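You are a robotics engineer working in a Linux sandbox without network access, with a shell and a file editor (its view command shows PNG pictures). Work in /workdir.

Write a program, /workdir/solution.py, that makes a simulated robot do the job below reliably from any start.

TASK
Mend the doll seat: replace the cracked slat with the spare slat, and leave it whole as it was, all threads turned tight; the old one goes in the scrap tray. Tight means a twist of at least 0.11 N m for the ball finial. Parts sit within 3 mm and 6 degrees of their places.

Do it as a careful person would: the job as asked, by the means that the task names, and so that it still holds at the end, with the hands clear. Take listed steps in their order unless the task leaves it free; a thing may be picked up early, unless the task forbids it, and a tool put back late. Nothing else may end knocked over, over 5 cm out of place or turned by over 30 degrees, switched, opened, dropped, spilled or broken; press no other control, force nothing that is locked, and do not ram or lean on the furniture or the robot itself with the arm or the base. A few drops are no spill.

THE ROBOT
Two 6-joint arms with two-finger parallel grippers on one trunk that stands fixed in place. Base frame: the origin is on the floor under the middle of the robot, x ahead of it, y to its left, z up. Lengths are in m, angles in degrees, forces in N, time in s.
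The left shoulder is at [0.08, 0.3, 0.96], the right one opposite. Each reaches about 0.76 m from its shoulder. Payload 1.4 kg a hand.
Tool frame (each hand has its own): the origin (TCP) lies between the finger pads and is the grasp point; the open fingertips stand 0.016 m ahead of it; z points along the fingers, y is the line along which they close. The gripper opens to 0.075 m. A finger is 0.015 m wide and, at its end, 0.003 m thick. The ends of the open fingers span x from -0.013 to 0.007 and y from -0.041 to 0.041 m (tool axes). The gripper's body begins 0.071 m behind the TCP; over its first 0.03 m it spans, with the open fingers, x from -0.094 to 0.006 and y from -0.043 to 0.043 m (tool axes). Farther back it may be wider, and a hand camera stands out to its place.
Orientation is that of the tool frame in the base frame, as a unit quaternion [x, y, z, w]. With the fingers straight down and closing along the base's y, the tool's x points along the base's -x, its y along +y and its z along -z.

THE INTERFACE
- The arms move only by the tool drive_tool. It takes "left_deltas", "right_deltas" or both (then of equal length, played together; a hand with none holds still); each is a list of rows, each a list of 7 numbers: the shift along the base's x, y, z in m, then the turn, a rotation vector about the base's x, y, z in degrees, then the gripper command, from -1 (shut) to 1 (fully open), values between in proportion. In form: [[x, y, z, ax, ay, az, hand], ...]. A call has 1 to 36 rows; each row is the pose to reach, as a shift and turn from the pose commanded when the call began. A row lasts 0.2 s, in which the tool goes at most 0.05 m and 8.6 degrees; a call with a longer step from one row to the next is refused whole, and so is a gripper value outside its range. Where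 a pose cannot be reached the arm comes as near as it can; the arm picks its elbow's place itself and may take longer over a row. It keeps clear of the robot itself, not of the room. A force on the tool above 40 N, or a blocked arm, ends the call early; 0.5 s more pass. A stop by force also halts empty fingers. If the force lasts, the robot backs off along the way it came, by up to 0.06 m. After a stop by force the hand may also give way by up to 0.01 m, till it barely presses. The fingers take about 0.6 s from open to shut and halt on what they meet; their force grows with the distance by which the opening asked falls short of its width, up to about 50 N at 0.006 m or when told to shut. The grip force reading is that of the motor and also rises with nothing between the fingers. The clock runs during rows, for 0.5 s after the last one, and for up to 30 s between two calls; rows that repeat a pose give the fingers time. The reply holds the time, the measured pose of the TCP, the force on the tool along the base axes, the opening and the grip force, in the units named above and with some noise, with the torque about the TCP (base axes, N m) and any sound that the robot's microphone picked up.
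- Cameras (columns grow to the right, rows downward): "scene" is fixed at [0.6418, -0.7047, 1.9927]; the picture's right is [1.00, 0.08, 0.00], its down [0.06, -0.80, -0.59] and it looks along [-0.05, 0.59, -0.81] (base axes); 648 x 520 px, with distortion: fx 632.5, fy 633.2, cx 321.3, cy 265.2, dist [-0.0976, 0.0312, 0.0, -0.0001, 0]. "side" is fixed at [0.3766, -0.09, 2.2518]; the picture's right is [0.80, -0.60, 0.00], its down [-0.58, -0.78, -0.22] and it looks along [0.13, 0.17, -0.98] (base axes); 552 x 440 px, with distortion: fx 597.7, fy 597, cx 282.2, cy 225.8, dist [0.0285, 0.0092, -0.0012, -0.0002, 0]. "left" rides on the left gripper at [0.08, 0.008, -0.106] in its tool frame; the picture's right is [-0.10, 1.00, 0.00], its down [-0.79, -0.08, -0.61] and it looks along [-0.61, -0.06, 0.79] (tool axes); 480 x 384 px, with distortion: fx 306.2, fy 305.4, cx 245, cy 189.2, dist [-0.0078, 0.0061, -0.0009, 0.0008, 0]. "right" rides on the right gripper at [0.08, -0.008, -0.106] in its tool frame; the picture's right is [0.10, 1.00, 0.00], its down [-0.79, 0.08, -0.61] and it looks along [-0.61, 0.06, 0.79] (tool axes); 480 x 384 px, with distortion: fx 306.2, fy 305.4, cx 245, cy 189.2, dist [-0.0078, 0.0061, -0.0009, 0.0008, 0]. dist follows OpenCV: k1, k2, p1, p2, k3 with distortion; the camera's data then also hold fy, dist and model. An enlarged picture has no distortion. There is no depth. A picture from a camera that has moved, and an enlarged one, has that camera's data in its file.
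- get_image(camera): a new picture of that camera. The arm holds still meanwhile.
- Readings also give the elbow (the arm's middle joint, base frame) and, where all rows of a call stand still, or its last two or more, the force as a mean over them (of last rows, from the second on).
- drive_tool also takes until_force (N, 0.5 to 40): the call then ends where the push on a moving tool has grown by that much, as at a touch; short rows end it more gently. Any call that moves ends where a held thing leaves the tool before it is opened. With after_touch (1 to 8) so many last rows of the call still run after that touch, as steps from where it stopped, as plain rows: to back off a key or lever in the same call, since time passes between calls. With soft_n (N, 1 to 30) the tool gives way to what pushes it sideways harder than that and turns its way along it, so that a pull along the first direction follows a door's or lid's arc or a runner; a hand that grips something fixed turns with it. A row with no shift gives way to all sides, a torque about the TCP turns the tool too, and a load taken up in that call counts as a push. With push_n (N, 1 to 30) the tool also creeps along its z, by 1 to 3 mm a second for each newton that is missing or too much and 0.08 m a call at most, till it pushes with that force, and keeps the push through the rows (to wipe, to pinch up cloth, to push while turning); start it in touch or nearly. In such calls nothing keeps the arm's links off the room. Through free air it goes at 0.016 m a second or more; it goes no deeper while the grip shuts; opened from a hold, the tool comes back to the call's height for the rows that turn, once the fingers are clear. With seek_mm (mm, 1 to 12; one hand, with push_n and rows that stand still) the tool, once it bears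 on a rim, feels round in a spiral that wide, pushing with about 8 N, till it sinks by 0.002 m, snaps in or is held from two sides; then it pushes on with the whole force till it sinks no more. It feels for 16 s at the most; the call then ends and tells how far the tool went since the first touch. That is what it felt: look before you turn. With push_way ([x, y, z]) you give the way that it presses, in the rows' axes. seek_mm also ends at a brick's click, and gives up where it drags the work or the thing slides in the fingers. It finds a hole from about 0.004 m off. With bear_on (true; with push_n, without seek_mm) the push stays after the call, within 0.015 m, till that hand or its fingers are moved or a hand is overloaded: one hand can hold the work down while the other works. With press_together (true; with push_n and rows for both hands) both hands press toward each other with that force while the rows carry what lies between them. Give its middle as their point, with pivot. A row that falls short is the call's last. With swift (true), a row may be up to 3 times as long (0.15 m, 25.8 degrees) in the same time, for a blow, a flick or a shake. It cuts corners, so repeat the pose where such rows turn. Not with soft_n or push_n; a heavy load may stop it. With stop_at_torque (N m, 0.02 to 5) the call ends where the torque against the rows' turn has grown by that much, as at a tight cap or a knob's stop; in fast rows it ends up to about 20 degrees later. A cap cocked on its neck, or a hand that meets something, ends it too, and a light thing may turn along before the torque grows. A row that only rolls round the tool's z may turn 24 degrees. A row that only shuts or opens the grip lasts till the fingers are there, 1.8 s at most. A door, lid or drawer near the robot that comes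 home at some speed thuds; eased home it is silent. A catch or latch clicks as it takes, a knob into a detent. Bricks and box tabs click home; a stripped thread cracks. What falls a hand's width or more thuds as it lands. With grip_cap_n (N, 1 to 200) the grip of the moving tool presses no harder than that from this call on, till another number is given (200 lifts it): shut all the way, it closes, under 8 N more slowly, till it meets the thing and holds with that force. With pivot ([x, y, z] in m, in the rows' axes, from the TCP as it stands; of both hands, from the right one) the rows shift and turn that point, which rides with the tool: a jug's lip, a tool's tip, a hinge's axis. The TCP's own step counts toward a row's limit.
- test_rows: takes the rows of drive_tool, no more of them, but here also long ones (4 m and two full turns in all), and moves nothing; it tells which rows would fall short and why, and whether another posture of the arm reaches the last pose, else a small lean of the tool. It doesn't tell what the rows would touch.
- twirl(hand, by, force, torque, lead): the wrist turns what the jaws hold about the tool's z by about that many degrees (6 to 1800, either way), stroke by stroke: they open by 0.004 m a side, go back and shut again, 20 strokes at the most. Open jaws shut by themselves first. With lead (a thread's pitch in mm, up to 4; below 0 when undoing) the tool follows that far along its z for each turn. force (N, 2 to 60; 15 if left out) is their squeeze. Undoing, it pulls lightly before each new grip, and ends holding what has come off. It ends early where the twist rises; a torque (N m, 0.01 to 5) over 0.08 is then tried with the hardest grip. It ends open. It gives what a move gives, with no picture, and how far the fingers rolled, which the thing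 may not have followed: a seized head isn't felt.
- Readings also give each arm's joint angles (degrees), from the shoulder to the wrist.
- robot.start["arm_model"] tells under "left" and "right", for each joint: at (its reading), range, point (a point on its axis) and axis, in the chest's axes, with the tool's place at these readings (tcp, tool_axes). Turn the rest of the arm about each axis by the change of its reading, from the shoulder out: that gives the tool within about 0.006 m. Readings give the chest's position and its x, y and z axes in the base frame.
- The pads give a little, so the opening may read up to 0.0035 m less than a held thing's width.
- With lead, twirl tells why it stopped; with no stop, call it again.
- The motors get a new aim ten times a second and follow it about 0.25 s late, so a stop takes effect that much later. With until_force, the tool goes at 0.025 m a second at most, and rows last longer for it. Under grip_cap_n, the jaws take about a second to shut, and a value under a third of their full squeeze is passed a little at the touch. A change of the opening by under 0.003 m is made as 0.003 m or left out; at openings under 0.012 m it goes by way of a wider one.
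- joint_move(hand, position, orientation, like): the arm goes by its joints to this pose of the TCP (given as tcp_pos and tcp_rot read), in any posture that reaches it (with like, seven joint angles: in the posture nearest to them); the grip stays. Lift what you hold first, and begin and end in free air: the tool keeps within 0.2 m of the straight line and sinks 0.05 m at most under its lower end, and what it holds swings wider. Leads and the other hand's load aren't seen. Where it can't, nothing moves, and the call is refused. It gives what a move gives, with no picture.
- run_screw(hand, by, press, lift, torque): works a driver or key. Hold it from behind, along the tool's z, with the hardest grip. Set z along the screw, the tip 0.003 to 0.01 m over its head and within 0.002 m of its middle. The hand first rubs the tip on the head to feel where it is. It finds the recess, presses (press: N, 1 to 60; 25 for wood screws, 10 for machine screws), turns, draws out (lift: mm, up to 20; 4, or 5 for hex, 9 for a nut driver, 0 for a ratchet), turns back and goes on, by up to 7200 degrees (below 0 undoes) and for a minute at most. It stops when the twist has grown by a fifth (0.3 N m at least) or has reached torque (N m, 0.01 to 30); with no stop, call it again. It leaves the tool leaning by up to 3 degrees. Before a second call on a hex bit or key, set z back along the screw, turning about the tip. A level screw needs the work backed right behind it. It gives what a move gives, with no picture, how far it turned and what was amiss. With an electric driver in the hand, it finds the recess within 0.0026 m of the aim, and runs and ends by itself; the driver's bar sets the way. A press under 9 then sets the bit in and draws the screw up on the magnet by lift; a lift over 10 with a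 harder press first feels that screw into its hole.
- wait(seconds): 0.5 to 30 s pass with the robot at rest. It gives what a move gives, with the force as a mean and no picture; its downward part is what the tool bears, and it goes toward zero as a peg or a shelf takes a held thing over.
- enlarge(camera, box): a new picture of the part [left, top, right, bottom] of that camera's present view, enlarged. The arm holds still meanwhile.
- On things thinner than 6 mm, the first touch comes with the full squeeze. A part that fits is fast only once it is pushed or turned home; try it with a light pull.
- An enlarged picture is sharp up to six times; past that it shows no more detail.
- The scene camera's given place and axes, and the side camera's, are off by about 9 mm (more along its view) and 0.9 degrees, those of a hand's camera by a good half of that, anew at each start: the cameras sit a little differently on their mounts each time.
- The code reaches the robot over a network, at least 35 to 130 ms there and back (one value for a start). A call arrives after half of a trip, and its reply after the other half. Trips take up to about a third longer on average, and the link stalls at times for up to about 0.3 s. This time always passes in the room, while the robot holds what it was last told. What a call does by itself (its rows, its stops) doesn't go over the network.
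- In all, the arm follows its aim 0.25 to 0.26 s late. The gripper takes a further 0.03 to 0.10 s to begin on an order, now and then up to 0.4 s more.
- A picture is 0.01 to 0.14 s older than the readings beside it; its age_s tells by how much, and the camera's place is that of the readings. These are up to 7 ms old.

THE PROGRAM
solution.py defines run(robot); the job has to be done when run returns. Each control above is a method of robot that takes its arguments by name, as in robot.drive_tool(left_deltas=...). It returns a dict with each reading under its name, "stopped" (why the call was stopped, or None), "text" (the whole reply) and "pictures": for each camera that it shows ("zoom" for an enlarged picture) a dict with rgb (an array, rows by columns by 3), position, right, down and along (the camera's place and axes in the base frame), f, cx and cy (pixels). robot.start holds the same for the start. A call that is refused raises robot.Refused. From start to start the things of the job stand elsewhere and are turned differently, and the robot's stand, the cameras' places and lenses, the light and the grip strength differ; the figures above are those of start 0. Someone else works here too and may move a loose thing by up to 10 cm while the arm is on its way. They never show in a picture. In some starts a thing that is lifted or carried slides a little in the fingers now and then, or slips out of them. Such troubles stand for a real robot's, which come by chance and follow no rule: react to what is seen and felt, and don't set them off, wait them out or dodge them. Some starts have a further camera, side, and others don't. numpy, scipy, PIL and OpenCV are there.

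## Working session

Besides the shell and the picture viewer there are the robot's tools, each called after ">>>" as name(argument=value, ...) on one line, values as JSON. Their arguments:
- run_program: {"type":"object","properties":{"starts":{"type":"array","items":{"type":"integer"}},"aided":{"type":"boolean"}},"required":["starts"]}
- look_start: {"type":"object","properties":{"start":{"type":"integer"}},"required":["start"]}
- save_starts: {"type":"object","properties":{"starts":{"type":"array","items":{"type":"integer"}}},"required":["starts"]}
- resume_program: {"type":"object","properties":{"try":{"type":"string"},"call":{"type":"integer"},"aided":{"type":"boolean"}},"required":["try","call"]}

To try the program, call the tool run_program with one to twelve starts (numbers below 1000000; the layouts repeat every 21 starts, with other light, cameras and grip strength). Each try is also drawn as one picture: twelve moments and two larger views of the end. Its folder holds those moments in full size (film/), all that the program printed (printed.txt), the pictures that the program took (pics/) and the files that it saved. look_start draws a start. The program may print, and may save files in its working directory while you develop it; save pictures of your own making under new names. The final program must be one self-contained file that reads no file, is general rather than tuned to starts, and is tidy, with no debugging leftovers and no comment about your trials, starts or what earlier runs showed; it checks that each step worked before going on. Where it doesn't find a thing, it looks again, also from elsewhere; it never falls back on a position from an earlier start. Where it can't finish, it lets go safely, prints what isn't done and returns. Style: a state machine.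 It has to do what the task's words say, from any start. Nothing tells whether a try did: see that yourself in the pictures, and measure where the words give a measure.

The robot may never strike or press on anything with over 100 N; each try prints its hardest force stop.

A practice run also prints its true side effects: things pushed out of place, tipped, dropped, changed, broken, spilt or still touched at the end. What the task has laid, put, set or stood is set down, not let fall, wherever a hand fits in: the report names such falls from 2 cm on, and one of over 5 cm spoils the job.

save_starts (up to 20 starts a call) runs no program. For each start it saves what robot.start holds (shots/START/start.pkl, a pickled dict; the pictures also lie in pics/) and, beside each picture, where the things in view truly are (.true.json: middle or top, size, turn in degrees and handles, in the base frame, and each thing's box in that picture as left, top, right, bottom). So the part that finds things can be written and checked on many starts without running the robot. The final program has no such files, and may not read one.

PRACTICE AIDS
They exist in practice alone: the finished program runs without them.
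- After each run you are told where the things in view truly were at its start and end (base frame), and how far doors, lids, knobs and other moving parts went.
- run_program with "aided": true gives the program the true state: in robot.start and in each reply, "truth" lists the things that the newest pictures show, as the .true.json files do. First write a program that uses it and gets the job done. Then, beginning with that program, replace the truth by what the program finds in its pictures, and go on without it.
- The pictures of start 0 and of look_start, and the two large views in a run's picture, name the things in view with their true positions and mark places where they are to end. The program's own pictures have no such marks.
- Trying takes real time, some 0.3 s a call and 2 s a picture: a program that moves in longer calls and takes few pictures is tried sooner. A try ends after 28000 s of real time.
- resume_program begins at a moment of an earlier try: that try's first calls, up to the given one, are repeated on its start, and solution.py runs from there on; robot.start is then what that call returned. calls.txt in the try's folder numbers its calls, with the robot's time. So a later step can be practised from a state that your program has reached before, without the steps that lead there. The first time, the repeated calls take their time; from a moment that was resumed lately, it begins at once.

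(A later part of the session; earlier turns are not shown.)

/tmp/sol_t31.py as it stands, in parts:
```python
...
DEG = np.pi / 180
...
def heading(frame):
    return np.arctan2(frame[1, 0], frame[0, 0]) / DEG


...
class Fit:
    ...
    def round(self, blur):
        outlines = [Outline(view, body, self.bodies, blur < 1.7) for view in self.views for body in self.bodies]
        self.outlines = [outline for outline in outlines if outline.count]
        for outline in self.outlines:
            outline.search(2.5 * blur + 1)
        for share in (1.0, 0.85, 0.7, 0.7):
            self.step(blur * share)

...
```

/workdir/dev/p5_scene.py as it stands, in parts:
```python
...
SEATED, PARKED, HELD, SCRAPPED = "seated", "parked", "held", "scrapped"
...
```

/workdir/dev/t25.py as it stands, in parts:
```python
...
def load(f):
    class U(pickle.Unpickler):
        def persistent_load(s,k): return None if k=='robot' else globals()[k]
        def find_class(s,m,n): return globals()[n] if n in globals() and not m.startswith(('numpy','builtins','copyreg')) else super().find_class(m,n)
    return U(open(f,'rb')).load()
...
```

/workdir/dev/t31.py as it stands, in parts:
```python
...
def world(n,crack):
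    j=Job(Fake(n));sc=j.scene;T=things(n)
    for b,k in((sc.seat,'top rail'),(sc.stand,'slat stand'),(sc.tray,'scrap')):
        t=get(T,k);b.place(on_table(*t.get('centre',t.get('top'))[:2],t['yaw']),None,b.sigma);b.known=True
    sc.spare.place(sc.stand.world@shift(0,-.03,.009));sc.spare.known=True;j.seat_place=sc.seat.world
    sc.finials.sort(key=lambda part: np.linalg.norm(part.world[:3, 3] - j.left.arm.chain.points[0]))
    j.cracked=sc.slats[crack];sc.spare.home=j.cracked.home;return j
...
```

View /workdir/v/a.png

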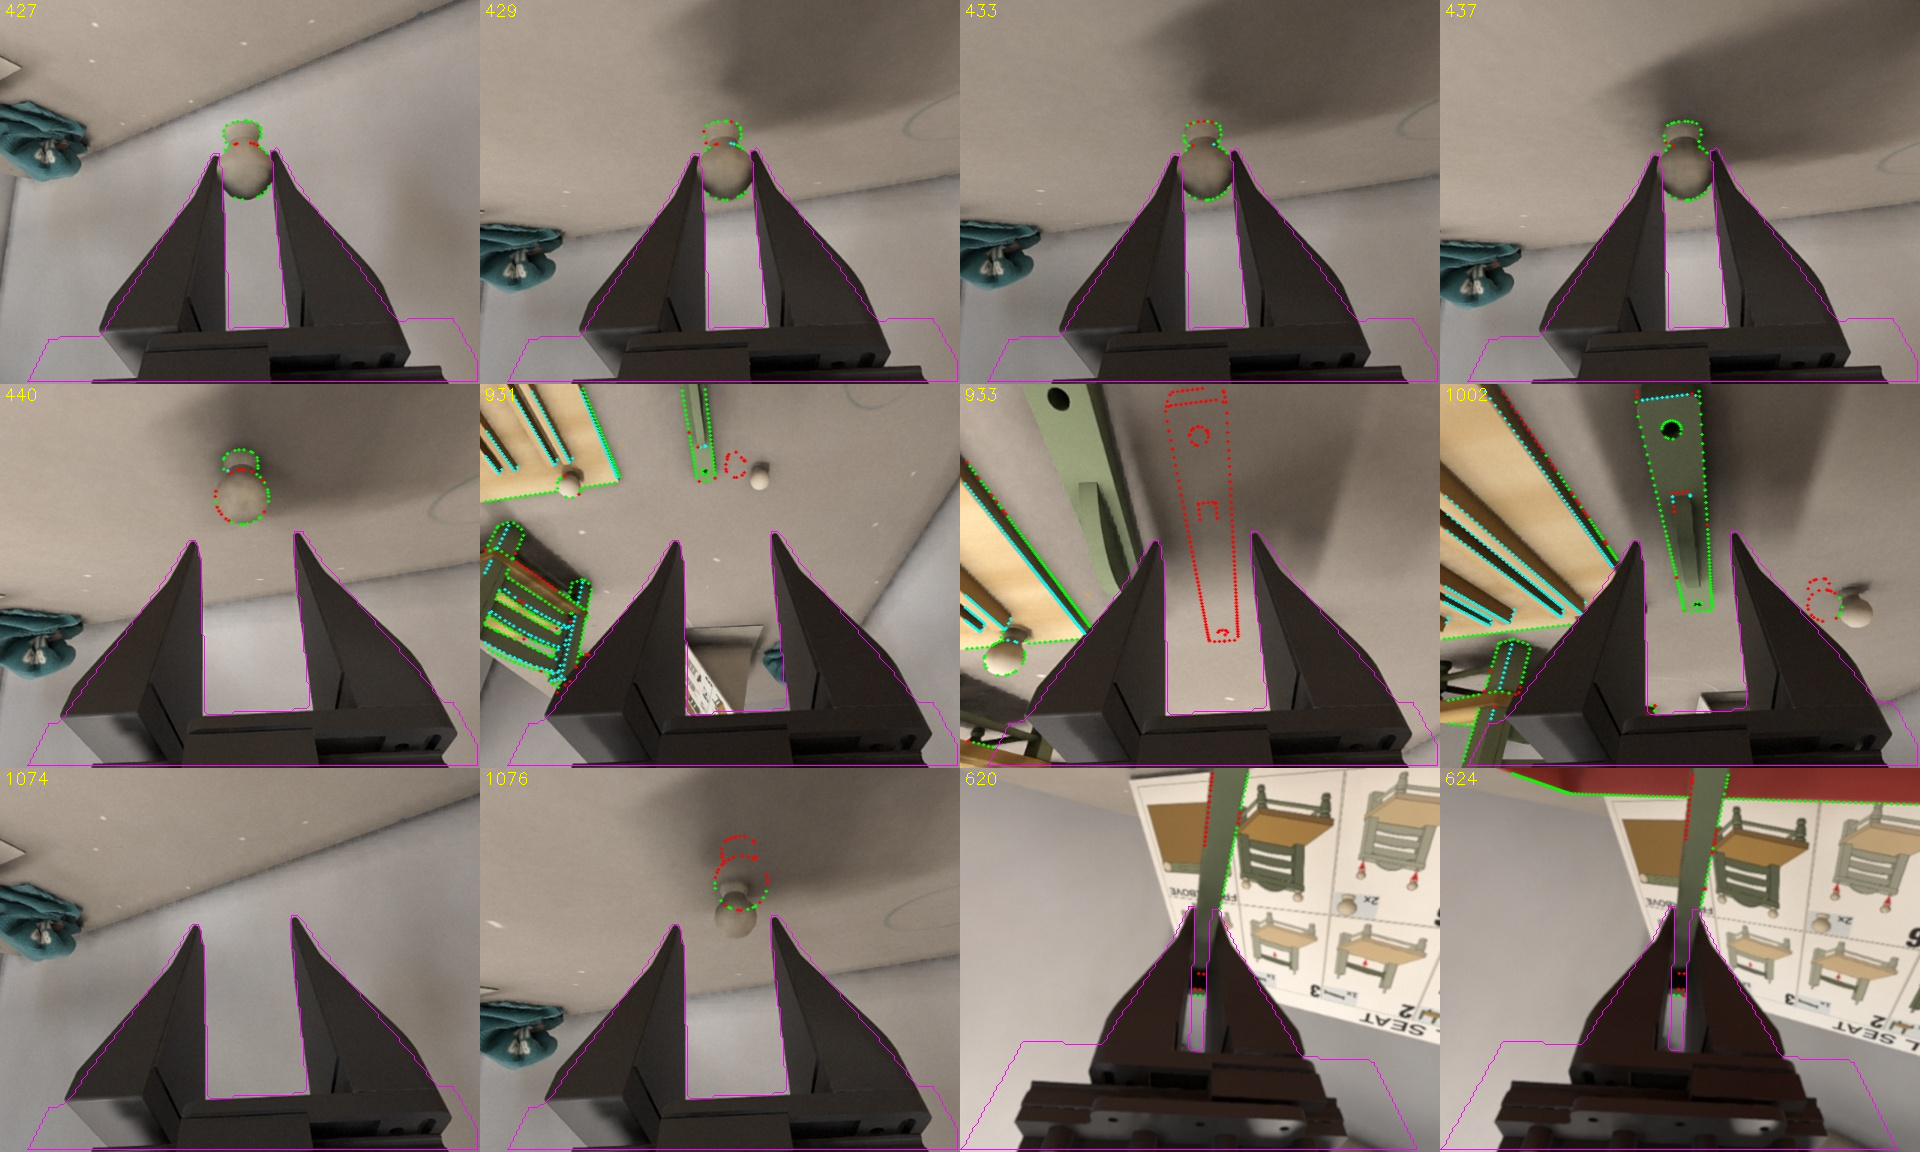

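View /workdir/runs/053_start3/film.png

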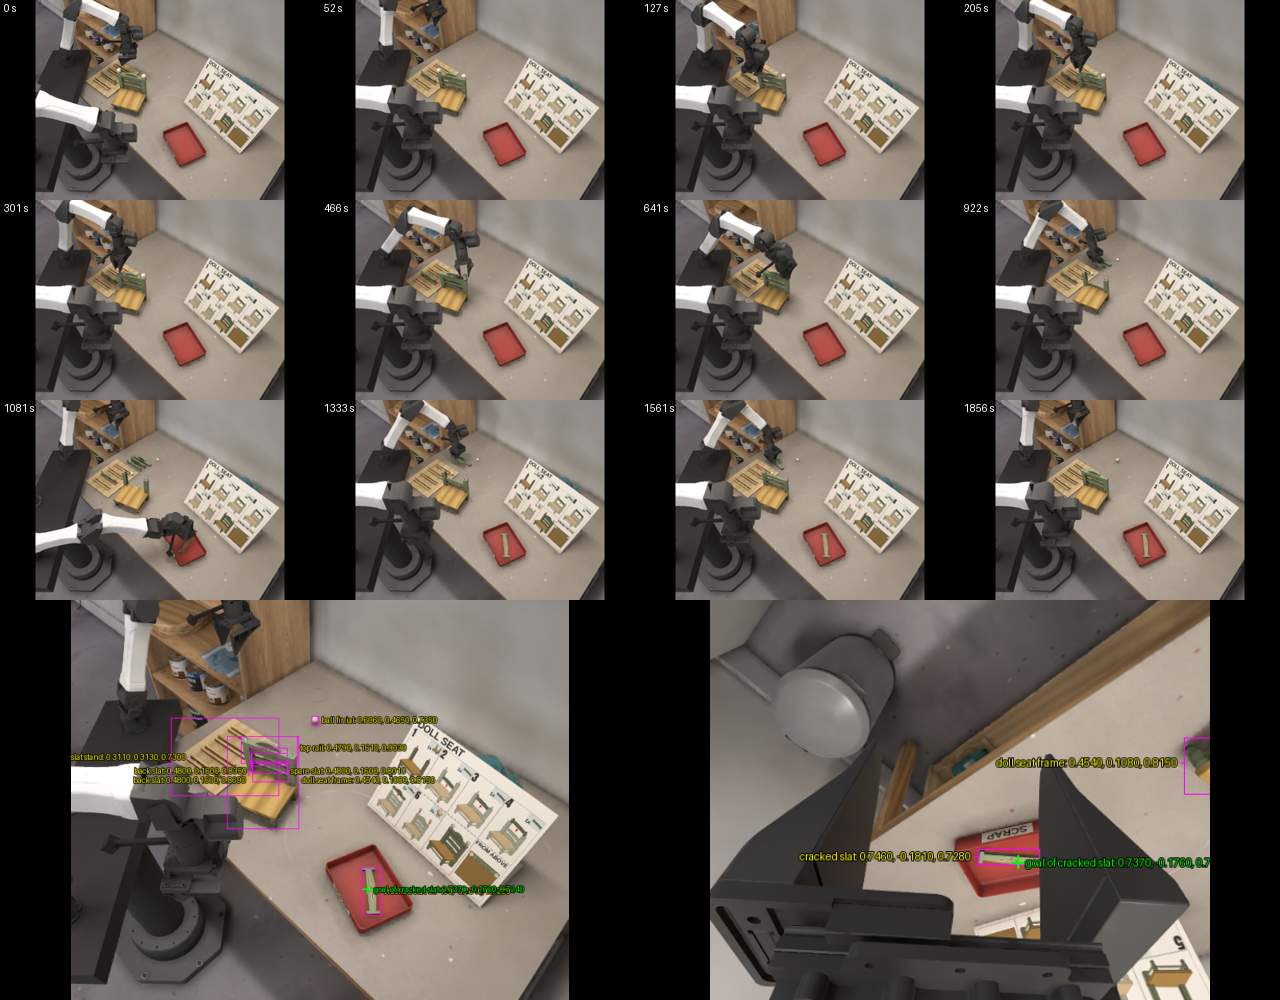

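```bash
cd /workdir/dev; cat t25.py | head -30; cat xdev.py | head -90; sed -n 1,350p p3_vision.py | sed -n '/^def guesses/,$p'
```

```text
import pickle,io,sys
exec(open('/workdir/solution.py').read())
def load(f):
    class U(pickle.Unpickler):
        def persistent_load(s,k): return None if k=='robot' else globals()[k]
        def find_class(s,m,n): return globals()[n] if n in globals() and not m.startswith(('numpy','builtins','copyreg')) else super().find_class(m,n)
    return U(open(f,'rb')).load()
if __name__=='__main__':
  import glob
  for r in sys.argv[1:]:
    for f in sorted(glob.glob(f'../runs/{r}/cp_*.pkl'),key=lambda f:int(f.split('_')[-1][:-4])):
        a=load(f).left.arm;print(f[-14:],a.kick.ravel(),(a.lag/DEG).ravel())
def cp(r,s,n): return load(f'/workdir/runs/{r}_start{s}/cp_{n}.pkl')
import pickle,io,base64,time,traceback
np.set_printoptions(precision=2,suppress=True,linewidth=200)
def mmdeg(e): return np.r_[e[:3]*1e3,e[3:]/DEG].round(2)
NOW=[0];SHOT=[0];DRAW=[True];PROF={}
def log(*a):
    with open('log.txt','a') as f: print(*a,file=f)
def note(*a): log(f'{NOW[0]:.0f}',*a)
def show(fit,scene,arm):
    SHOT[0]+=1;n=arm.link.robot.n
    if DRAW[0]:
        ims=[cv2.resize(draw(fit,v,1),(480,384)) for v in fit.views];cv2.imwrite(f'f{n:04d}.jpg',np.hstack(ims))
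    names=[('seat',scene.seat),('stand',scene.stand),('tray',scene.tray)]+[(p.name.replace(' ','')[:6],p) for p in scene.parts]
    S=[(k,*fit.support(b)) for k,b in names]
    log(f'      look#{n}',(arm.error/DEG).round(1),'seat',(scene.seat.world[:2,3]*1e3).round(),round(heading(scene.seat.world)),' '.join(f'{k}:{a}/{b}' for k,a,b in S if b))
def rep(tag,a): log(tag,NOW[0],a.side,(a.tool[:3,3]*1e3).round(1),'F',a.reading('force'),'M',a.reading('moment'),'op',a.opening,a.reading('grasp_force'))
def keep(name,arm,box=None):
    p=arm.link.picture(arm.side,box)
    pickle.dump(dict(pic=dict(p),tool=arm.tool,mount=arm.mount,opening=arm.opening,neutral=arm.neutral,read={k:v for k,v in arm.link.readings.items() if k not in('pictures','text')}),open(name+'.pkl','wb'))
    cv2.imwrite(name+'.png',p['rgb'][...,::-1])
def szoom(link,name,P,half=54,cam='scene'):
    p=link.robot.get_image(camera=cam)['pictures'][cam]
    L=carry(inverse(camera_pose(p)),P);u,v=L[:2]/L[2]*p['f']+[p['cx'],p['cy']];h,w=p['rgb'].shape[:2];hv=half*h/w
    u=np.clip(u,half,w-half);v=np.clip(v,hv,h-hv);z=link.picture(cam,[u-half,v-hv,u+half,v+hv]);cv2.imwrite(name+'.png',z['rgb'][...,::-1])
def _names(): return {id(v):k for k,v in globals().items() if isinstance(v,type) and v.__module__==Body.__module__ or k in('FRAME','STAND','TRAY','SLATS','RAILS','FINIALS')}
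class Wrap:
    def __init__(s,r,n=0): s.r=r;s.n=n;s.start=r.start;s.Refused=r.Refused;s.truth=[];s.seen=[]
    def __getattr__(s,k):
        def f(**a):
            s.n+=1;t=time.time();drop=k=='drive_tool' and inject(a);r=getattr(s.r,k)(**a)
            if drop: r=dict(r,stopped='the held thing left the tool (injected)')
            e=PROF.setdefault(k,[0,0]);e[0]+=1;e[1]=round(e[1]+time.time()-t,1)
            NOW[0]=r.get('time_s',NOW[0])
            if k=='get_image': s.truth=r.get('truth',[]);s.seen+=[t for t in s.truth if 'centre' in t]
            for key in r:
                if key not in KEYS and r[key] is not None and not key.startswith(('left_','right_')) and not any(w in key for w in('joints allow','taken','every row','times;')): log('   REPLY',s.n,key,str(r[key])[:200])
            return r
        return f
KEYS={'time_s','pictures','text','truth','chest position','chest axes'}
def checkpoint(job,tag=''):
    N=_names();rb=job.link.robot
    class P(pickle.Pickler):
        def persistent_id(s,o): return 'robot' if o is rb else N.get(id(o))
    job.link.readings={k:v for k,v in job.link.readings.items() if k!='pictures'}
    with open(f'cp_{rb.n}.pkl','wb') as f: P(f).dump(job)
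    log(f'## cp {rb.n} {tag} t={job.link.readings["time_s"]}')
def restore(robot):
    rb=Wrap(robot,CP_N)
    class U(pickle.Unpickler):
        def persistent_load(s,k): return rb if k=='robot' else globals()[k]
    j=U(io.BytesIO(base64.b64decode(CP))).load();j.scene.__dict__.setdefault('leeway',0.0);return j
def tr(link,*names):
    near=np.array(link.readings['left_tcp_pos'])
    r=[(t['name'][:7],*(np.array(t['centre'])*1e3).round().astype(int).tolist(),t['yaw'],t['tilt']) for t in link.robot.truth if any(n in t['name'] for n in names) and 'centre' in t and 'stand' not in t['name'] and ('slat' not in names or np.linalg.norm(t['centre']-near)<.06 or 'frame' in t['name'])]
    if r: log('      truth',*r)


JOB=[None];STEP=['',0];DROPS=[];UNTIL=None
def inject(a):
    j=JOB[0]
    if not j or not DROPS: return False
    for w in (j.left,j.right):
        rows=a.get(w.arm.side+'_deltas')
        if rows and w.load and len(rows)>=4 and np.linalg.norm(rows[-1][:3])>.01 and rows[0][6]<-.99:
            STEP[1]+=1
            for d in DROPS:
                if d[0] in STEP[0] and d[1]==STEP[1]:
                    DROPS.remove(d);k=min(max(1,int(len(rows)*d[2])),28);op=2*(w.arm.opening+.012)/.075-1
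                    a[w.arm.side+'_deltas']=rows[:k]+[rows[k-1][:6]+[op]]*4+[rows[k-1][:6]+[-1.0]]*3
                    log('DROP',d,w.load.name,(w.arm.tool[:3,3]*1e3).round(),(np.array(rows[k-1][:3])*1e3).round());return True
    return False
def dumpshots(job,shots):
    rb=job.link.robot;T={}
    for t in rb.seen: T[(t['name'],*np.round(np.array(t['centre'])*200))]=t
    checkpoint(job,'shots')
    pickle.dump(([(s.arm.side,s.angles,s.opening,dict(s.picture)) for s in shots],list(T.values())),open(f'shots_{rb.n}.pkl','wb'))
    if job.seat_place is not None: log('      truth',*[(t['name'][:7],*(np.array(t['centre'])*1e3).round().astype(int).tolist(),t['yaw'],t['tilt']) for t in T.values() if t['centre'][2]<.8 and t['tilt']>5])
def stop_here(job,step):
    tag=step[0].__name__+' '+' '.join(getattr(a,'name','') for a in step[1:])
    if UNTIL and UNTIL in tag: return True
    JOB[0]=job;STEP[:]=tag,0;job.link.robot.seen=[];checkpoint(job,tag)
def drive(robot,until=None,job=None):
    global UNTIL
    UNTIL=until or UNTIL
    j=job or (restore(robot) if CP else Job(Wrap(robot)))
    try: j.run()
    except Exception as e:
        log('EXC',traceback.format_exc()[-1500:]);print('EXC',repr(e)[:200])
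        return None
    checkpoint(j,'end');log(PROF);return j
def guesses(view, root, bodies, others, count):
    """The likeliest poses of a group that keeps its height and its way up, judged by its colours alone."""
    pixels = np.stack(np.meshgrid(*[np.arange(0, size, 4) for size in view.size]), -1)
    known = view.cast(others, pixels.reshape(-1, 2))[1].reshape(pixels.shape[:2])
    coloured = np.maximum(view.maps[GREEN], view.maps[WOOD])
    pad, (rows, columns) = 24, AREA.shape[:2]
    turns = np.arange(0, 360, 10)
    scores = np.zeros((len(turns), rows, columns), np.float32)
    for (material, height), points in marks(root, bodies).items():
        hidden = cv2.dilate(np.isin(known, (material, HAND)).astype(np.float32), np.ones((3, 3)))
        hidden = cv2.resize(hidden, tuple(view.size))
        image = (1.6 * view.maps[material] + 0.4 * coloured * (material != RED) - 1) * (1 - hidden)
        at = view.project(np.dstack([AREA, np.full((rows, columns), height)]))
        layer = np.pad(read_image(cv2.blur(image, (5, 5)), at) * view.contains(at), pad)
        for score, angle in zip(scores, turns):
            for i, j in np.round(np.array(points) @ turn(z=angle)[:2, :2].T / CELL).astype(int) + pad:
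                score += layer[i:i + rows, j:j + columns]
    found = []
    for _ in range(count):
        k, i, j = np.unravel_index(scores.argmax(), scores.shape)
        frame = shift(*AREA[i, j], root.world[2, 3]) @ turn(z=turns[k]) @ pose(matrix=root.world[:3, :3])
        found.append((float(scores[k, i, j]), frame))
        scores[np.arange(k - 2, k + 3) % len(turns), max(i - 4, 0):i + 5, max(j - 4, 0):j + 5] = -np.inf
    return found


def ball_guesses(view, others, radius, height, count):
    """The likeliest places of a pale ball with its middle at this height, judged by its round outline."""
    pixels = np.stack(np.meshgrid(*[np.arange(6, size - 6, 2) for size in view.size]), -1)
    rays, eye = view.rays(pixels.reshape(-1, 2)).reshape(*pixels.shape[:2], 3), view.camera.world[:3, 3]
    middles = eye + rays * (height - eye[2]) / np.minimum(rays[..., 2:], -0.3)
    across = np.cross(rays, view.camera.world[:3, 1])
    across /= np.linalg.norm(across, axis=2, keepdims=True)
    image, steps, pale = np.log(cv2.GaussianBlur(view.rgb, (0, 0), 0.8) + 10), [], []
    for angle in np.arange(16) * np.pi / 8:
        out = radius * (np.cos(angle) * across + np.sin(angle) * np.cross(rays, across))
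        inner, outer = view.project(middles + 0.8 * out), view.project(middles + 1.2 * out)
        steps.append(np.linalg.norm(read_image(image, inner) - read_image(image, outer), axis=2))
        pale.append(read_image(view.maps[IVORY], inner))
    known = view.cast(others, pixels[::2, ::2].reshape(-1, 2))[1].reshape(pixels[::2, ::2].shape[:2])
    hidden = cv2.dilate(np.isin(known, (IVORY, HAND)).astype(np.float32), np.ones((3, 3)))
    scores = np.percentile(steps, 25, axis=0) * np.mean(pale, axis=0) * (1 - cv2.resize(hidden, pixels.shape[1::-1]))
    found = []
    for _ in range(count):
        row, column = np.unravel_index(scores.argmax(), scores.shape)
        found.append((float(scores[row, column]), middles[row, column]))
        scores[np.linalg.norm(middles - middles[row, column], axis=2) < 2 * radius] = -1
    return found


def blemish(view, slat):
    """How strongly a line across the slat's face stands out."""
    side = np.sign(carry(inverse(slat.world), view.camera.world[:3, 3])[1])
    x, z = np.meshgrid(np.arange(-0.05, 0.05, 0.0005), np.arange(0.011, 0.023, 0.0005))
    points = carry(slat.world, np.dstack([x, np.full_like(x, side * 0.004), z]))
    face = np.log(read_image(cv2.GaussianBlur(view.rgb, (0, 0), 1.2), view.project(points)) + 10)
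    unevenness = np.linalg.norm(face - median_filter(face, (1, 25, 1)), axis=2)
    return float(np.median(unevenness.max(1)))
```

```bash
cd /workdir/dev; cat > t45.py <<'E'
import sys,glob,pickle
exec(open('t25.py').read().split("if __name__")[0])
for run in sys.argv[1:]:
    fs=sorted(glob.glob(f'../runs/{run}/cp_*.pkl'),key=lambda f:int(f.split('_')[-1][:-4]))
    T=pickle.load(open(sorted(glob.glob(f'../runs/{run}/shots_*.pkl'),key=lambda f:int(f.split('_')[-1][:-4]))[0],'rb'))[1]
    print(run,[(t['name'][:9],(np.array(t['centre'])*1e3).round(),t['yaw']) for t in T if 'stand' in t['name'] or 'tray' in t['name']])
    last=None
    for f in fs:
        j=load(f);s=j.scene;a=j.left.arm
        row=' '.join(f'{t.name[:8]}{(t.world[:3,3]*1e3).round().astype(int)}{heading(t.world):.0f}' for t in (s.stand,*s.finials) if t.status==PARKED)
        if row!=last: print(f.split('_')[-1][:-4],row,(a.error/DEG).round(1),(a.offset*1e3).round())
        last=row
E
python3 t45.py 053_start3 053_start11 053_start14 | cut -c1-200; grep -h "truth.*ball" ../runs/053_start11/log.txt | grep -E "73[4-7]|74[3-5]" | awk '!s[$0]++' | tail -5
```

```text
053_start3 [('slat stan', array([311., 312., 730.]), -40.0), ('scrap tra', array([ 737., -176.,  737.]), -66.0)]
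0 slat sta[  0   0 720]0 [0. 0. 0. 0. 0. 0.] [0. 0. 0.]
34 slat sta[309 311 720]-40 [-0.1 -0.1 -0.3 -1.2  0.2  0.1] [-7.  0.  2.]
189 slat sta[309 311 720]-40 right fi[440 321 729]-106 [-1.3 -0.7  0.5 -2.2 -0.3 -1.1] [-9. -7.  1.]
440 slat sta[309 311 720]-40 right fi[440 321 729]-106 left fin[575 471 720]-29 [-3.1 -0.   0.6 -1.9 -0.1 -0.1] [-29. -28.   2.]
474 slat sta[306 311 720]-39 right fi[437 322 729]-106 left fin[574 467 720]-29 [-0.6  0.9 -0.2 -2.7 -0.9  0.8] [-16.  -3.   7.]
508 slat sta[307 311 720]-39 right fi[438 321 729]-106 left fin[571 464 720]-29 [-1.4  0.1  0.4 -2.4 -1.1 -0. ] [-12.  -6.   4.]
551 slat sta[307 311 720]-39 right fi[439 322 729]-106 left fin[569 457 720]-29 [-1.8 -0.   0.3 -2.1 -0.9 -0.6] [-11.  -9.   5.]
684 slat sta[306 312 720]-39 right fi[439 323 729]-106 left fin[569 457 720]-29 [-1.2 -0.5  0.6 -2.2 -0.2 -0.3] [-12.  -5.   3.]
766 slat sta[307 312 720]-39 right fi[439 322 729]-106 left fin[565 458 720]-29 [-1.6  0.1  0.4 -2.2 -1.1 -0.3] [-12.  -6.   5.]
856 slat sta[307 313 720]-39 right fi[438 322 729]-106 left fin[567 460 720]-29 [-1.8  0.3  0.2 -2.2 -1.2 -0.4] [-12. -10.   5.]
933 slat sta[307 312 720]-39 right fi[438 322 729]-106 left fin[566 460 720]-29 [-1.7  0.6  0.1 -2.1 -1.3 -0.7] [-12.  -7.   7.]
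994 slat sta[307 311 720]-39 right fi[439 322 729]-106 left fin[565 459 720]-29 [-1.7  0.6  0.1 -2.1 -1.3 -0.7] [-12.  -7.   7.]
1015 slat sta[307 312 720]-39 right fi[439 321 729]-106 left fin[564 461 720]-29 [-1.9  0.2  0.4 -2.  -1.5 -0.4] [-10. -10.   3.]
1137 slat sta[307 311 720]-39 right fi[439 321 729]-106 left fin[181 498 744]58 [-2.5 -0.4  0.1 -1.6 -0.5 -2.4] [-14. -15.  -1.]
053_start11 [('slat stan', array([233., 398., 730.]), -54.0), ('scrap tra', array([664., -35., 737.]), -7.0)]
0 slat sta[  0   0 720]0 [0. 0. 0. 0. 0. 0.] [0. 0. 0.]
34 slat sta[227 401 720]-56 [-1.4 -0.6  0.  -0.9 -1.2  3.5] [-1. -1.  1.]
39 slat sta[228 401 720]-56 [ 0.5 -0.5 -0.3 -0.9 -0.9  4. ] [-17.   7.  -3.]
186 slat sta[228 401 720]-55 [-0.2 -0.6  0.7 -1.7 -0.9  3.7] [-10.   2.   2.]
212 slat sta[228 401 720]-55 right fi[207 273 729]155 [-0.1 -1.2  0.5 -1.1 -1.1  4. ] [-10.   7.   1.]
395 slat sta[228 401 720]-55 right fi[207 273 729]155 left fin[528 484 720]-62 [ 1.6 -0.9 -0.3 -1.3 -1.2  4. ] [-12.  25.  -8.]
433 slat sta[229 403 720]-54 right fi[207 273 729]155 left fin[526 482 720]-62 [-0.1  0.7 -0.2 -2.  -1.4  5.1] [-12.  14.   6.]
481 slat sta[230 403 720]-55 right fi[207 273 729]155 left fin[518 482 720]-62 [ 0.  -0.3 -0.1 -1.5 -1.5  4.9] [-12.  14.   0.]
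524 slat sta[229 403 720]-55 right fi[210 275 729]155 left fin[517 482 720]-62 [ 0.2 -0.9  0.1 -1.1 -1.   4.7] [-11.  12.  -2.]
592 slat sta[230 402 720]-55 right fi[210 274 729]155 left fin[517 482 720]-62 [ 0.4 -1.3  0.7 -1.3 -1.3  4.3] [-6. 16. -3.]
614 slat sta[230 403 720]-55 right fi[210 275 729]155 left fin[517 481 720]-62 [ 0.3 -1.   0.4 -1.1 -1.2  4.6] [-9. 11.  1.]
640 slat sta[231 403 720]-55 right fi[210 275 729]155 left fin[516 480 720]-62 [-0.5 -0.8  0.5 -1.1 -2.   3.8] [-10.  13.   4.]
674 slat sta[230 403 720]-55 right fi[210 275 729]155 left fin[517 482 720]-62 [-0.9 -0.6  0.6 -1.7 -1.6  4. ] [-9.  9.  2.]
761 slat sta[229 404 720]-55 right fi[210 276 729]155 left fin[517 481 720]-62 [-0.8 -1.3  0.8 -0.9 -1.   3.8] [-6.  7. -2.]
857 slat sta[230 403 720]-55 right fi[210 276 729]155 left fin[517 482 720]-62 [-0.8 -1.6  0.8 -0.8 -1.3  4.1] [-6.  9. -5.]
1046 slat sta[230 403 720]-55 right fi[210 276 729]155 left fin[517 483 721]-62 [-0.5 -2.1  0.8 -1.  -1.7  4.6] [-10.  12.  -9.]
1215 slat sta[230 403 720]-55 right fi[210 276 729]155 left fin[218 757 798]126 [-0.6 -1.9  0.3 -0.6 -1.8  3.6] [-11.  12.  -9.]
1225 slat sta[230 403 720]-55 right fi[210 276 729]155 left fin[218 757 799]125 [-0.7 -1.7 -0.  -0.9 -3.   3.7] [-11.  11. -12.]
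1242 slat sta[230 403 720]-55 right fi[210 276 729]155 left fin[218 758 799]125 [-1.1 -1.6  0.2 -0.8 -3.1  3.7] [ -9.   9. -11.]
053_start14 [('slat stan', array([296., 381., 730.]), -61.0), ('scrap tra', array([ 691., -104.,  737.]), -23.0)]
0 slat sta[  0   0 720]0 [0. 0. 0. 0. 0. 0.] [0. 0. 0.]
34 slat sta[298 381 720]-61 [-0.  -0.2  0.4  1.5  0.1 -0.1] [7. 1. 2.]
228 slat sta[298 380 720]-60 [-0.7 -0.8  1.8  0.1  0.9 -0.9] [  8. -10.   4.]
246 slat sta[298 380 720]-60 right fi[424 342 729]-177 [-0.4  0.2  0.5  1.   0.  -0.1] [ 9. -1.  4.]
435 slat sta[298 380 720]-60 right fi[424 342 729]-177 left fin[603 438 720]-73 [ 4.5 -1.5  2.5  0.5 -0.4 -0.8] [46. 56. -4.]
510 slat sta[338 421 720]-65 right fi[424 342 729]-177 left fin[603 437 720]-73 [ 4.5  0.1  1.2  0.9 -0.4 -0.5] [42. 57.  6.]
536 slat sta[337 421 720]-65 right fi[424 342 729]-177 left fin[604 437 720]-73 [ 4.4  0.2  0.8  0.5 -0.2 -0.4] [44. 55.  4.]
584 slat sta[337 420 720]-65 right fi[429 342 729]-177 left fin[604 436 720]-73 [ 4.2  0.2  0.2  1.6 -0.4 -0.5] [44. 61.  3.]
607 slat sta[337 420 720]-65 right fi[429 342 729]-177 left fin[603 437 720]-73 [ 4.1  0.  -0.1  2.  -0.5 -0.4] [40. 60.  3.]
665 slat sta[336 422 720]-66 right fi[429 342 729]-177 left fin[603 437 720]-73 [ 4.3 -0.1 -0.1  1.9 -0.3 -0.6] [41. 60.  1.]
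895 slat sta[336 418 720]-65 right fi[429 343 729]-177 left fin[602 435 720]-73 [ 4.6 -0.7 -0.   1.9  0.3 -0.3] [41. 57. -4.]
1164 slat sta[336 416 720]-65 right fi[431 347 729]-177 left fin[601 434 720]-73 [ 4.1 -1.6  0.8  2.2  0.7  0.3] [42. 56. -9.]
1200 slat sta[336 416 720]-64 right fi[432 342 729]-177 left fin[602 436 720]-73 [ 3.6 -1.4  1.2  2.2 -0.4 -0.2] [46. 55. -6.]
1317 slat sta[335 418 720]-64 right fi[434 343 729]-177 left fin[601 436 720]-73 [ 3.5 -1.9  1.3  2.2 -0.5  0.7] [48. 48. -8.]
1384 slat sta[335 418 720]-64 right fi[434 343 729]-177 [ 3.9 -2.2  1.9  2.3  0.  -0.1] [ 46.  50. -10.]
1665 slat sta[335 416 720]-64 right fi[337 709 736]126 [ 5.  -2.7  2.1  1.7  1.2  0.1] [ 47.  57. -11.]
      truth ('doll se', 431, 132, 815, -57.0, 0) ('ball fi', 215, 270, 744, -91.0, 0) ('ball fi', 519, 104, 922, -123.0, 0)
      truth ('doll se', 431, 132, 815, -57.0, 0) ('ball fi', 215, 270, 744, -91.0, 0) ('ball fi', 520, 103, 922, -24.0, 1)
      truth ('doll se', 431, 132, 815, -57.0, 0) ('ball fi', 215, 270, 744, -91.0, 0) ('ball fi', 518, 105, 928, -24.0, 1)
      truth ('ball fi', 215, 270, 744, -91.0, 0) ('ball fi', 518, 478, 736, -26.0, 1)
      truth ('ball fi', 503, 572, 734, 52.0, 139) ('cracked', 661, -27, 728, 116.0, 90)
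```

```bash
cd /workdir/dev; sed -n '1,/^def guesses/p' p3_vision.py; grep -n -B3 -A3 "cp 422" ../runs/053_start3/log.txt | cut -c1-200;  grep -n -A32 "park left finial" ../runs/053_start14/log.txt | cut -c1-200
```

```text
# ---------------------------------------------------------------- pictures and pose fitting

class Body:
    """A frame, with or without a shape, whose pose in its parent is known up to sigma."""

    def __init__(self, local, shape=(), parent=None, sigma=None):
        self.shape = shape
        self.place(local, parent, sigma)

    def place(self, local, parent=None, sigma=None):
        self.local, self.expected, self.parent, self.sigma = local, local, parent, sigma

    @property
    def world(self):
        return self.local if self.parent is None else self.parent.world @ self.local

    def lineage(self):
        return [self] + (self.parent.lineage() if self.parent else [])


def clearance(movers, obstacles, least=0.04):
    """The narrowest gap between two sets of bodies, if it is under least."""
    for mover in movers:
        for obstacle in obstacles:
            there = inverse(obstacle.world) @ mover.world
            back = inverse(there)
            for one in mover.shape:
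                centre = carry(there, one.centre)
                for other in obstacle.shape:
                    if other.distance(centre) < one.radius + least:
                        least = min(least, other.distance(carry(there, one.rim)).min(),
                                    one.distance(carry(back, other.rim)).min())
    return least


def ramp(values, low, high):
    return np.clip((values - low) / (high - low), 0, 1)


def chroma(rgb):
    logs = np.log(rgb + 8)
    return np.stack([logs[..., 1] - logs[..., 0], logs[..., 1] - logs[..., 2]], -1)


class View:
    """One picture without its distortion, its material maps and the camera that took it."""

    def __init__(self, picture, camera, neutral=None, screens=()):
        self.camera, self.screens = camera, list(screens)
        self.focal = np.array([picture["f"], picture.get("fy", picture["f"])])
        self.middle = np.array([picture["cx"], picture["cy"]]) - 0.5
        self.rgb = np.asarray(picture["rgb"], np.float32)
        self.size = np.array(self.rgb.shape[1::-1])
        if "dist" in picture:
            matrix = np.diag([*self.focal, 1.0])
            matrix[:2, 2] = self.middle
            maps = cv2.initUndistortRectifyMap(matrix, np.array(picture["dist"], float), None, matrix,
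                                               tuple(self.size), cv2.CV_32FC1)
            self.rgb = cv2.remap(self.rgb, *maps, cv2.INTER_CUBIC, borderMode=cv2.BORDER_REPLICATE).clip(0, 255)
        smooth = cv2.GaussianBlur(self.rgb, (0, 0), 0.9)
        colour = chroma(smooth)
        self.neutral = self.table_colour(smooth, colour) if neutral is None else neutral
        cool, yellow = np.moveaxis(colour - self.neutral, -1, 0)
        green, lit = cool + 0.55 * yellow, ramp(smooth[..., 1], 10, 20)
        self.maps = {GREEN: ramp(green, 0.10, 0.15) * ramp(yellow, 0.04, 0.11) * ramp(smooth[..., 0], 245, 230) * lit,
                     RED: ramp(green, -0.2, -0.32) * lit}
        plain = 1 - np.maximum(self.maps[GREEN], self.maps[RED])
        self.maps[WOOD] = plain * ramp(yellow, 0.07, 0.13) * ramp(green, -0.13, -0.07) * lit
        self.maps[IVORY] = plain * np.maximum(ramp(yellow, 0.33, 0.26), ramp(green, 0.05, 0.02)) * lit
        self.maps[STEEL], self.maps[HOLE] = plain, np.ones_like(plain)

    @staticmethod
    def table_colour(rgb, colour):
        """The commonest chroma among the fairly bright, greyish pixels."""
        grey = (rgb.max(2) < 245) & (rgb[..., 1] > 0.6 * np.percentile(rgb[..., 1], 70))
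        grey &= (np.abs(colour[..., 0] + 0.07) < 0.13) & (np.abs(colour[..., 1] - 0.08) < 0.16)
        if grey.sum() < 100:
            return np.array([-0.07, 0.08])
        samples = colour[grey][::5]
        mode = np.median(samples, 0)
        for _ in range(5):
            weights = np.exp(-((samples - mode) ** 2).sum(1) / (2 * 0.025 ** 2)) + 1e-9
            mode = weights @ samples / weights.sum()
        return mode

    def project(self, points):
        local = carry(inverse(self.camera.world), points)
        return local[..., :2] / np.maximum(local[..., 2:], 1e-3) * self.focal + self.middle

    def rays(self, pixels):
        local = np.c_[(np.atleast_2d(pixels) - self.middle) / self.focal, np.ones(len(np.atleast_2d(pixels)))]
        return local / np.linalg.norm(local, axis=1, keepdims=True) @ self.camera.world[:3, :3].T

    def contains(self, pixels, border=0):
        return ((pixels >= border) & (pixels <= self.size - 1 - border)).all(-1)

    def shows(self, point):
        return bool(self.contains(self.project(point)))

    def box(self, point, zoom):
        """The part of the picture round this point that is to be enlarged."""
        half = self.size / 2 / zoom
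        middle = np.clip(self.project(point), half, self.size - half)
        return [*(middle - half), *(middle + half)]

    def cast(self, bodies, pixels):
        """Distance, material and normal of what these pixels should show."""
        rays = self.rays(pixels)
        reach, material, normal = np.full(len(rays), np.inf), np.zeros(len(rays), int), np.zeros((len(rays), 3))
        for body in list(bodies) + self.screens:
            frame = body.world
            origin, local = carry(inverse(frame), self.camera.world[:3, 3]), rays @ frame[:3, :3]
            for solid in body.shape:
                distance, face = solid.hit(origin, local)
                nearer = distance < reach
                reach[nearer], material[nearer] = distance[nearer], solid.material
                normal[nearer] = face[nearer] @ frame[:3, :3].T
        return reach, material, normal


def read_image(image, pixels):
    return cv2.remap(image, pixels.astype(np.float32), None, cv2.INTER_LINEAR, borderMode=cv2.BORDER_REPLICATE)


class Outline:
    """Points on those edges of one body that a view should show, and where it does show them."""

    SPACING = 5.0
    STEP = 0.5

    def __init__(self, view, body, bodies, creases):
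        self.view, self.body = view, body
        frame, eye = body.world, view.camera.world[:3, 3]
        edges = np.concatenate([solid.edges for solid in body.shape])
        sight = carry(inverse(frame), eye) - edges[:, 0]
        facing = np.einsum("ij,ikj->ik", sight, edges[:, 2:]) > 0
        sharp = np.einsum("ij,ij->i", edges[:, 2], edges[:, 3]) < 0.6
        depth = carry(inverse(view.camera.world) @ frame, edges[:, :2])[..., 2]
        edges = edges[((facing.sum(1) == 1) | (facing.all(1) & sharp)) & (depth.min(1) > 0.02)]
        ends = view.project(carry(frame, edges[:, :2]))
        lengths = np.linalg.norm(ends[:, 1] - ends[:, 0], axis=1) + 1e-9
        walked = np.cumsum(lengths)
        marks = np.arange(self.SPACING / 2, lengths.sum(), self.SPACING)
        index = np.searchsorted(walked, marks)
        part = 1 - (walked[index] - marks) / lengths[index]
        points = edges[index, 0] + part[:, None] * (edges[index, 1] - edges[index, 0])
        pixels = view.project(carry(frame, points))
        keep = view.contains(pixels, 4)
        index, points, pixels = index[keep], points[keep], pixels[keep]
        self.count = 0
        if not len(points):
            return
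        along = (ends[index, 1] - ends[index, 0]) / lengths[index, None]
        across = along[:, ::-1] * [-1, 1]
        sides = np.concatenate([pixels + k * across for k in (-0.2, 0.2, -2.0, 2.0, -4.0, 4.0)])
        reach, material, normal = view.cast(bodies, sides)
        reach, material, normal = reach.reshape(6, -1), material.reshape(6, -1), normal.reshape(6, -1, 3)
        distance = np.linalg.norm(carry(frame, points) - eye, axis=1)
        keep = (np.abs(reach[:2].min(0) - distance) < 1.5 * MM + 2 * distance / view.focal[0])
        keep &= (material != HAND).all(0) & (material[2] == material[0]) & (material[3] == material[1])
        border = material[0] != material[1]
        bend = np.einsum("ij,ij->i", normal[2], normal[3]) < 0.8
        even = np.einsum("kij,kij->ki", normal[:2], normal[2:4]).min(0) > 0.9
        keep &= border | (creases & bend & even)
        self.points, self.pixels, self.across = points[keep], pixels[keep], across[keep]
        self.materials, self.border, self.count = material[:2, keep], border[keep], int(keep.sum())

    def search(self, reach):
        """Score every place within reach pixels across each edge point."""
        view, pad = self.view, int(2 / self.STEP)
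        places = np.arange(-np.ceil(reach) - 2, np.ceil(reach) + 2 + self.STEP / 2, self.STEP)
        line = self.pixels[:, None] + places[:, None] * self.across[:, None]
        along = (self.across[:, ::-1] * [-1, 1])[:, None]

        def profile(image):
            return sum(read_image(image, line + k * along) for k in (-1.6, 0, 1.6)) / 3

        rgb = profile(view.rgb)
        change = (rgb[:, pad + 1:1 - pad] - rgb[:, pad - 1:-1 - pad]) + 0.5 * (
            rgb[:, pad + 2:2 - pad] - rgb[:, pad - 2:-2 - pad])
        level = (rgb[:, :-2 * pad] + rgb[:, 2 * pad:]).mean(2) / 2 + 15
        grey = change.mean(2, keepdims=True)
        contrast = np.sqrt(grey[..., 0] ** 2 + 2 * ((change - grey) ** 2).mean(2))
        left, right = contrast[:, :-2], contrast[:, 2:]
        centre = contrast[:, 1:-1]
        peak = (centre >= left) & (centre > right)
        nudge = np.where(peak, (left - right) / (2 * np.minimum(left + right - 2 * centre, -1e-6)), 0)
        self.places = places[pad + 1:-pad - 1] + nudge * self.STEP
        strength = centre / level[:, 1:-1]
        fit = np.ones_like(strength)
        maps = {material: profile(view.maps[material]) for material in set(self.materials.ravel()) - {UNKNOWN}}
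        for side, part in enumerate((slice(1, -2 * pad - 1), slice(2 * pad + 1, -1))):
            mine, other = self.materials[side], self.materials[1 - side]
            for material, shown in maps.items():
                fit[mine == material] *= 0.04 + 0.96 * shown[mine == material][:, part]
                if material in (GREEN, WOOD, RED):
                    rows = (mine == UNKNOWN) & (other == material)
                    fit[rows] *= 1 - 0.96 * shown[rows][:, part]
        self.scores = peak * fit * strength ** 2 / (strength ** 2 + 0.1 ** 2) * view.contains(line[:, pad + 1:-pad - 1], 1)

    def pull(self, blur):
        """How far each point is from the edge it most likely belongs to, and how sure that is."""
        now = ((self.view.project(carry(self.body.world, self.points)) - self.pixels) * self.across).sum(1)
        misses = self.places - now[:, None]
        weights = self.scores * np.exp(-0.5 * (misses / blur) ** 2)
        total = weights.sum(1)
        return (weights * misses).sum(1) / (total + 1e-9), total / (total + 0.15)

    def slopes(self, free):
        """Change of each point's place across its edge with each free pose."""
        camera = self.view.camera.world
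        world = carry(self.body.world, self.points)
        local = carry(inverse(camera), world)
        scaled = self.across * self.view.focal / local[:, 2:]
        push = np.c_[scaled, -(scaled * local[:, :2]).sum(1) / local[:, 2]] @ camera[:3, :3].T
        result = np.zeros((self.count, 6 * len(free)))
        for sign, chain in ((1, self.body.lineage()), (-1, self.view.camera.lineage())):
            for body in chain:
                if body in free:
                    frame, at = body.world, 6 * free.index(body)
                    result[:, at:at + 3] += sign * push @ frame[:3, :3]
                    result[:, at + 3:at + 6] += sign * np.cross(world - frame[:3, 3], push) @ frame[:3, :3]
        return result


class Fit:
    """Moves every body and camera that has a sigma until the modelled edges lie on the pictured ones."""

    def __init__(self, views, bodies, blur=8.0):
        self.views, self.bodies = views, bodies
        chains = [b for start in list(bodies) + [v.camera for v in views] for b in start.lineage()]
        self.free = [b for b in dict.fromkeys(chains) if b.sigma is not None]
        while blur > 1.0:
            self.round(blur)
            blur *= 0.55
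        self.round(0.8)

    def round(self, blur):
        outlines = [Outline(view, body, self.bodies, blur < 1.7) for view in self.views for body in self.bodies]
        self.outlines = [outline for outline in outlines if outline.count]
        for outline in self.outlines:
            outline.search(2.5 * blur + 1)
        for share in (1.0, 0.85, 0.7, 0.7):
            self.step(blur * share)

    def step(self, blur):
        trust = np.concatenate([body.sigma ** -2.0 for body in self.free])
        drift = np.concatenate([gap(np.eye(4), inverse(body.expected) @ body.local) for body in self.free])
        matrix, vector = np.diag(trust), -trust * drift
        for outline in self.outlines:
            miss, sure = outline.pull(blur)
            slopes = outline.slopes(self.free)
            weights = sure * np.where(outline.border, 1.0, 0.5) / (0.5 + blur) ** 2
            matrix += slopes.T @ (slopes * weights[:, None])
            vector += slopes.T @ (weights * miss)
        self.covariance = np.linalg.inv(matrix)
        for body, change in zip(self.free, (self.covariance @ vector).reshape(-1, 6)):
            body.local = body.local @ moved(np.eye(4), change)

    def support(self, *bodies):
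        """How many of these bodies' expected border points lie on an edge, and how many are expected."""
        found = [outline.pull(1.0)[1][outline.border] > 0.5 for outline in self.outlines if outline.body in bodies]
        found = np.concatenate(found) if found else np.zeros(0)
        return int(found.sum()), len(found)

    def score(self, bodies=None):
        """Edge points found, less those missed; creases count half."""
        return sum(((outline.pull(1.0)[1] - 0.4) * np.where(outline.border, 1.0, 0.5)).sum()
                   for outline in self.outlines if bodies is None or outline.body in bodies)


CELL = 0.008
AREA = np.stack(np.meshgrid(np.arange(-0.05, 1.05, CELL), np.arange(-0.6, 0.95, CELL), indexing="ij"), -1)


def marks(root, bodies):
    """Points spread through the coloured solids of a group, in its root's frame, by material and height."""
    found = {}
    for body in bodies:
        for solid in body.shape:
            if solid.material in (GREEN, WOOD, RED):
                ranges = zip(solid.points.min(0), solid.points.max(0))
                axes = [np.linspace(a, b, 2 * int((b - a) / 0.018 + 1) + 1)[1::2] for a, b in ranges]
                points = np.stack(np.meshgrid(*axes), -1).reshape(-1, 3)
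                frame = pose(root.world[:3, 3] * [0, 0, 1], root.world[:3, :3]) @ inverse(root.world) @ body.world
                for point in carry(frame, points[solid.distance(points) < 2 * MM]):
                    found.setdefault((solid.material, round(point[2] / 0.015) * 0.015), []).append(point[:2])
    return found


def guesses(view, root, bodies, others, count):
260-      look#421 [-2.9 -0.1  0.6 -2.   0.8 -0.5] seat [468. 153.] -23 seat:47/50 tray:2/2 toprai:271/280 leftfi:87/119
261-769 lift 15.0
262-      truth ('doll se', 455, 106, 815, -25.0, 0) ('ball fi', 442, 322, 744, -2.0, 0) ('ball fi', 544, 128, 929, 24.0, 1)
263:## cp 422 park left finial t=771.6
264-772 place [100.   290.     0.    -0.01  -0.17  10.88]
265-      look#427 [-2.9 -0.1  0.6 -2.   0.8 -0.5] seat [468. 153.] -23 leftfi:25/26
266-      look#429 [-2.9 -0.1  0.6 -2.   0.8 -0.5] seat [468. 153.] -23 leftfi:23/26
256:## cp 417 park left finial t=722.5
257-722 place [100.   290.    -0.    -0.07   0.05 -12.38]
258-      look#422 [ 4.5 -1.9  2.5  0.4 -0.2 -0.8] seat [487. 123.] -72 leftfi:25/25
259-      look#424 [ 4.5 -1.9  2.5  0.4 -0.2 -0.8] seat [487. 123.] -72 leftfi:23/24
260-      look#426 [ 4.5 -1.9  2.5  0.4 -0.2 -0.8] seat [487. 123.] -72 leftfi:94/113
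261-      look#428 [ 4.5 -1.9  2.5  0.4 -0.2 -0.8] seat [487. 123.] -72 leftfi:23/24
262-734 align [-3.44  1.68 -2.4   0.12  0.53  0.12]
263-736 sink 16.0 of 14.3
264-738 sink 3.3 of 14.3
265-      look#432 [ 4.5 -1.9  2.5  0.4 -0.2 -0.8] seat [487. 123.] -72 leftfi:25/25
266-739 down [ 3.77  1.28  2.78 -0.29  1.49  0.12]
267-      truth ('ball fi', 422, 342, 744, -69.0, 0) ('ball fi', 559, 417, 736, -52.0, 1)
268-      look#435 [ 4.5 -1.5  2.5  0.5 -0.4 -0.8] seat [487. 123.] -72 leftfi:37/39
269-## cp 435 remove top rail t=742.1
270-      look#439 [ 4.6 -1.1  2.   0.7 -0.  -0.5] seat [488. 124.] -72 seat:61/61 tray:63/81 toprai:89/89
271-      look#441 [ 4.4 -1.   2.   0.8  0.  -0.4] seat [487. 124.] -72 seat:62/63 tray:56/74 toprai:81/82
272-752 align [ 0.64 -0.18 -1.73 -0.35 -0.53  0.36]
273-      look#443 [ 4.5 -1.1  1.9  0.8  0.3 -0.4] seat [487. 125.] -72 seat:70/71 tray:57/75 toprai:97/97
274-754 align [-0.86  0.39 -1.48  0.15  0.12 -0.09]
275-      look#445 [ 4.4 -1.1  2.   0.7  0.2 -0.4] seat [487. 125.] -72 seat:70/72 tray:68/80 toprai:52/52
276-      look#447 [ 4.5 -1.2  1.9  0.7  0.3 -0.4] seat [487. 124.] -72 seat:55/55 tray:59/81 toprai:77/78
277-758 out 32.5 [-0.33 -0.97 32.92  0.28 -0.31 -0.3 ]
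278-      truth ('doll se', 412, 81, 815, -68.0, 0) ('top rai', 465, 104, 935, -68.0, 0)
279-## cp 447 park top rail t=758.5
280-758 place [ 40. 245.   0.   0.   0.   0.]
281-      look#452 [ 4.5 -1.2  1.9  0.7  0.3 -0.4] seat [494. 118.] -72 seat:83/95 stand:0/50 tray:7/7 cracke:3/5 topsla:0/1 toprai:93/95 rightf:1/17 leftfi:5/16
282-TROUBLE 764.9 park Missing('the slat stand is not to be seen') ['park', 'set_down', 'travel', 'look', 'look']
283-## cp 452 recover  t=764.9
284-## cp 457 search slat stand t=773.8
285-## cp 510 shots t=857.5
286-      truth
287-858 find slat stand 71 86 1 [338. 421. 720.] 0 -65
288-## cp 510 park top rail t=857.5
```

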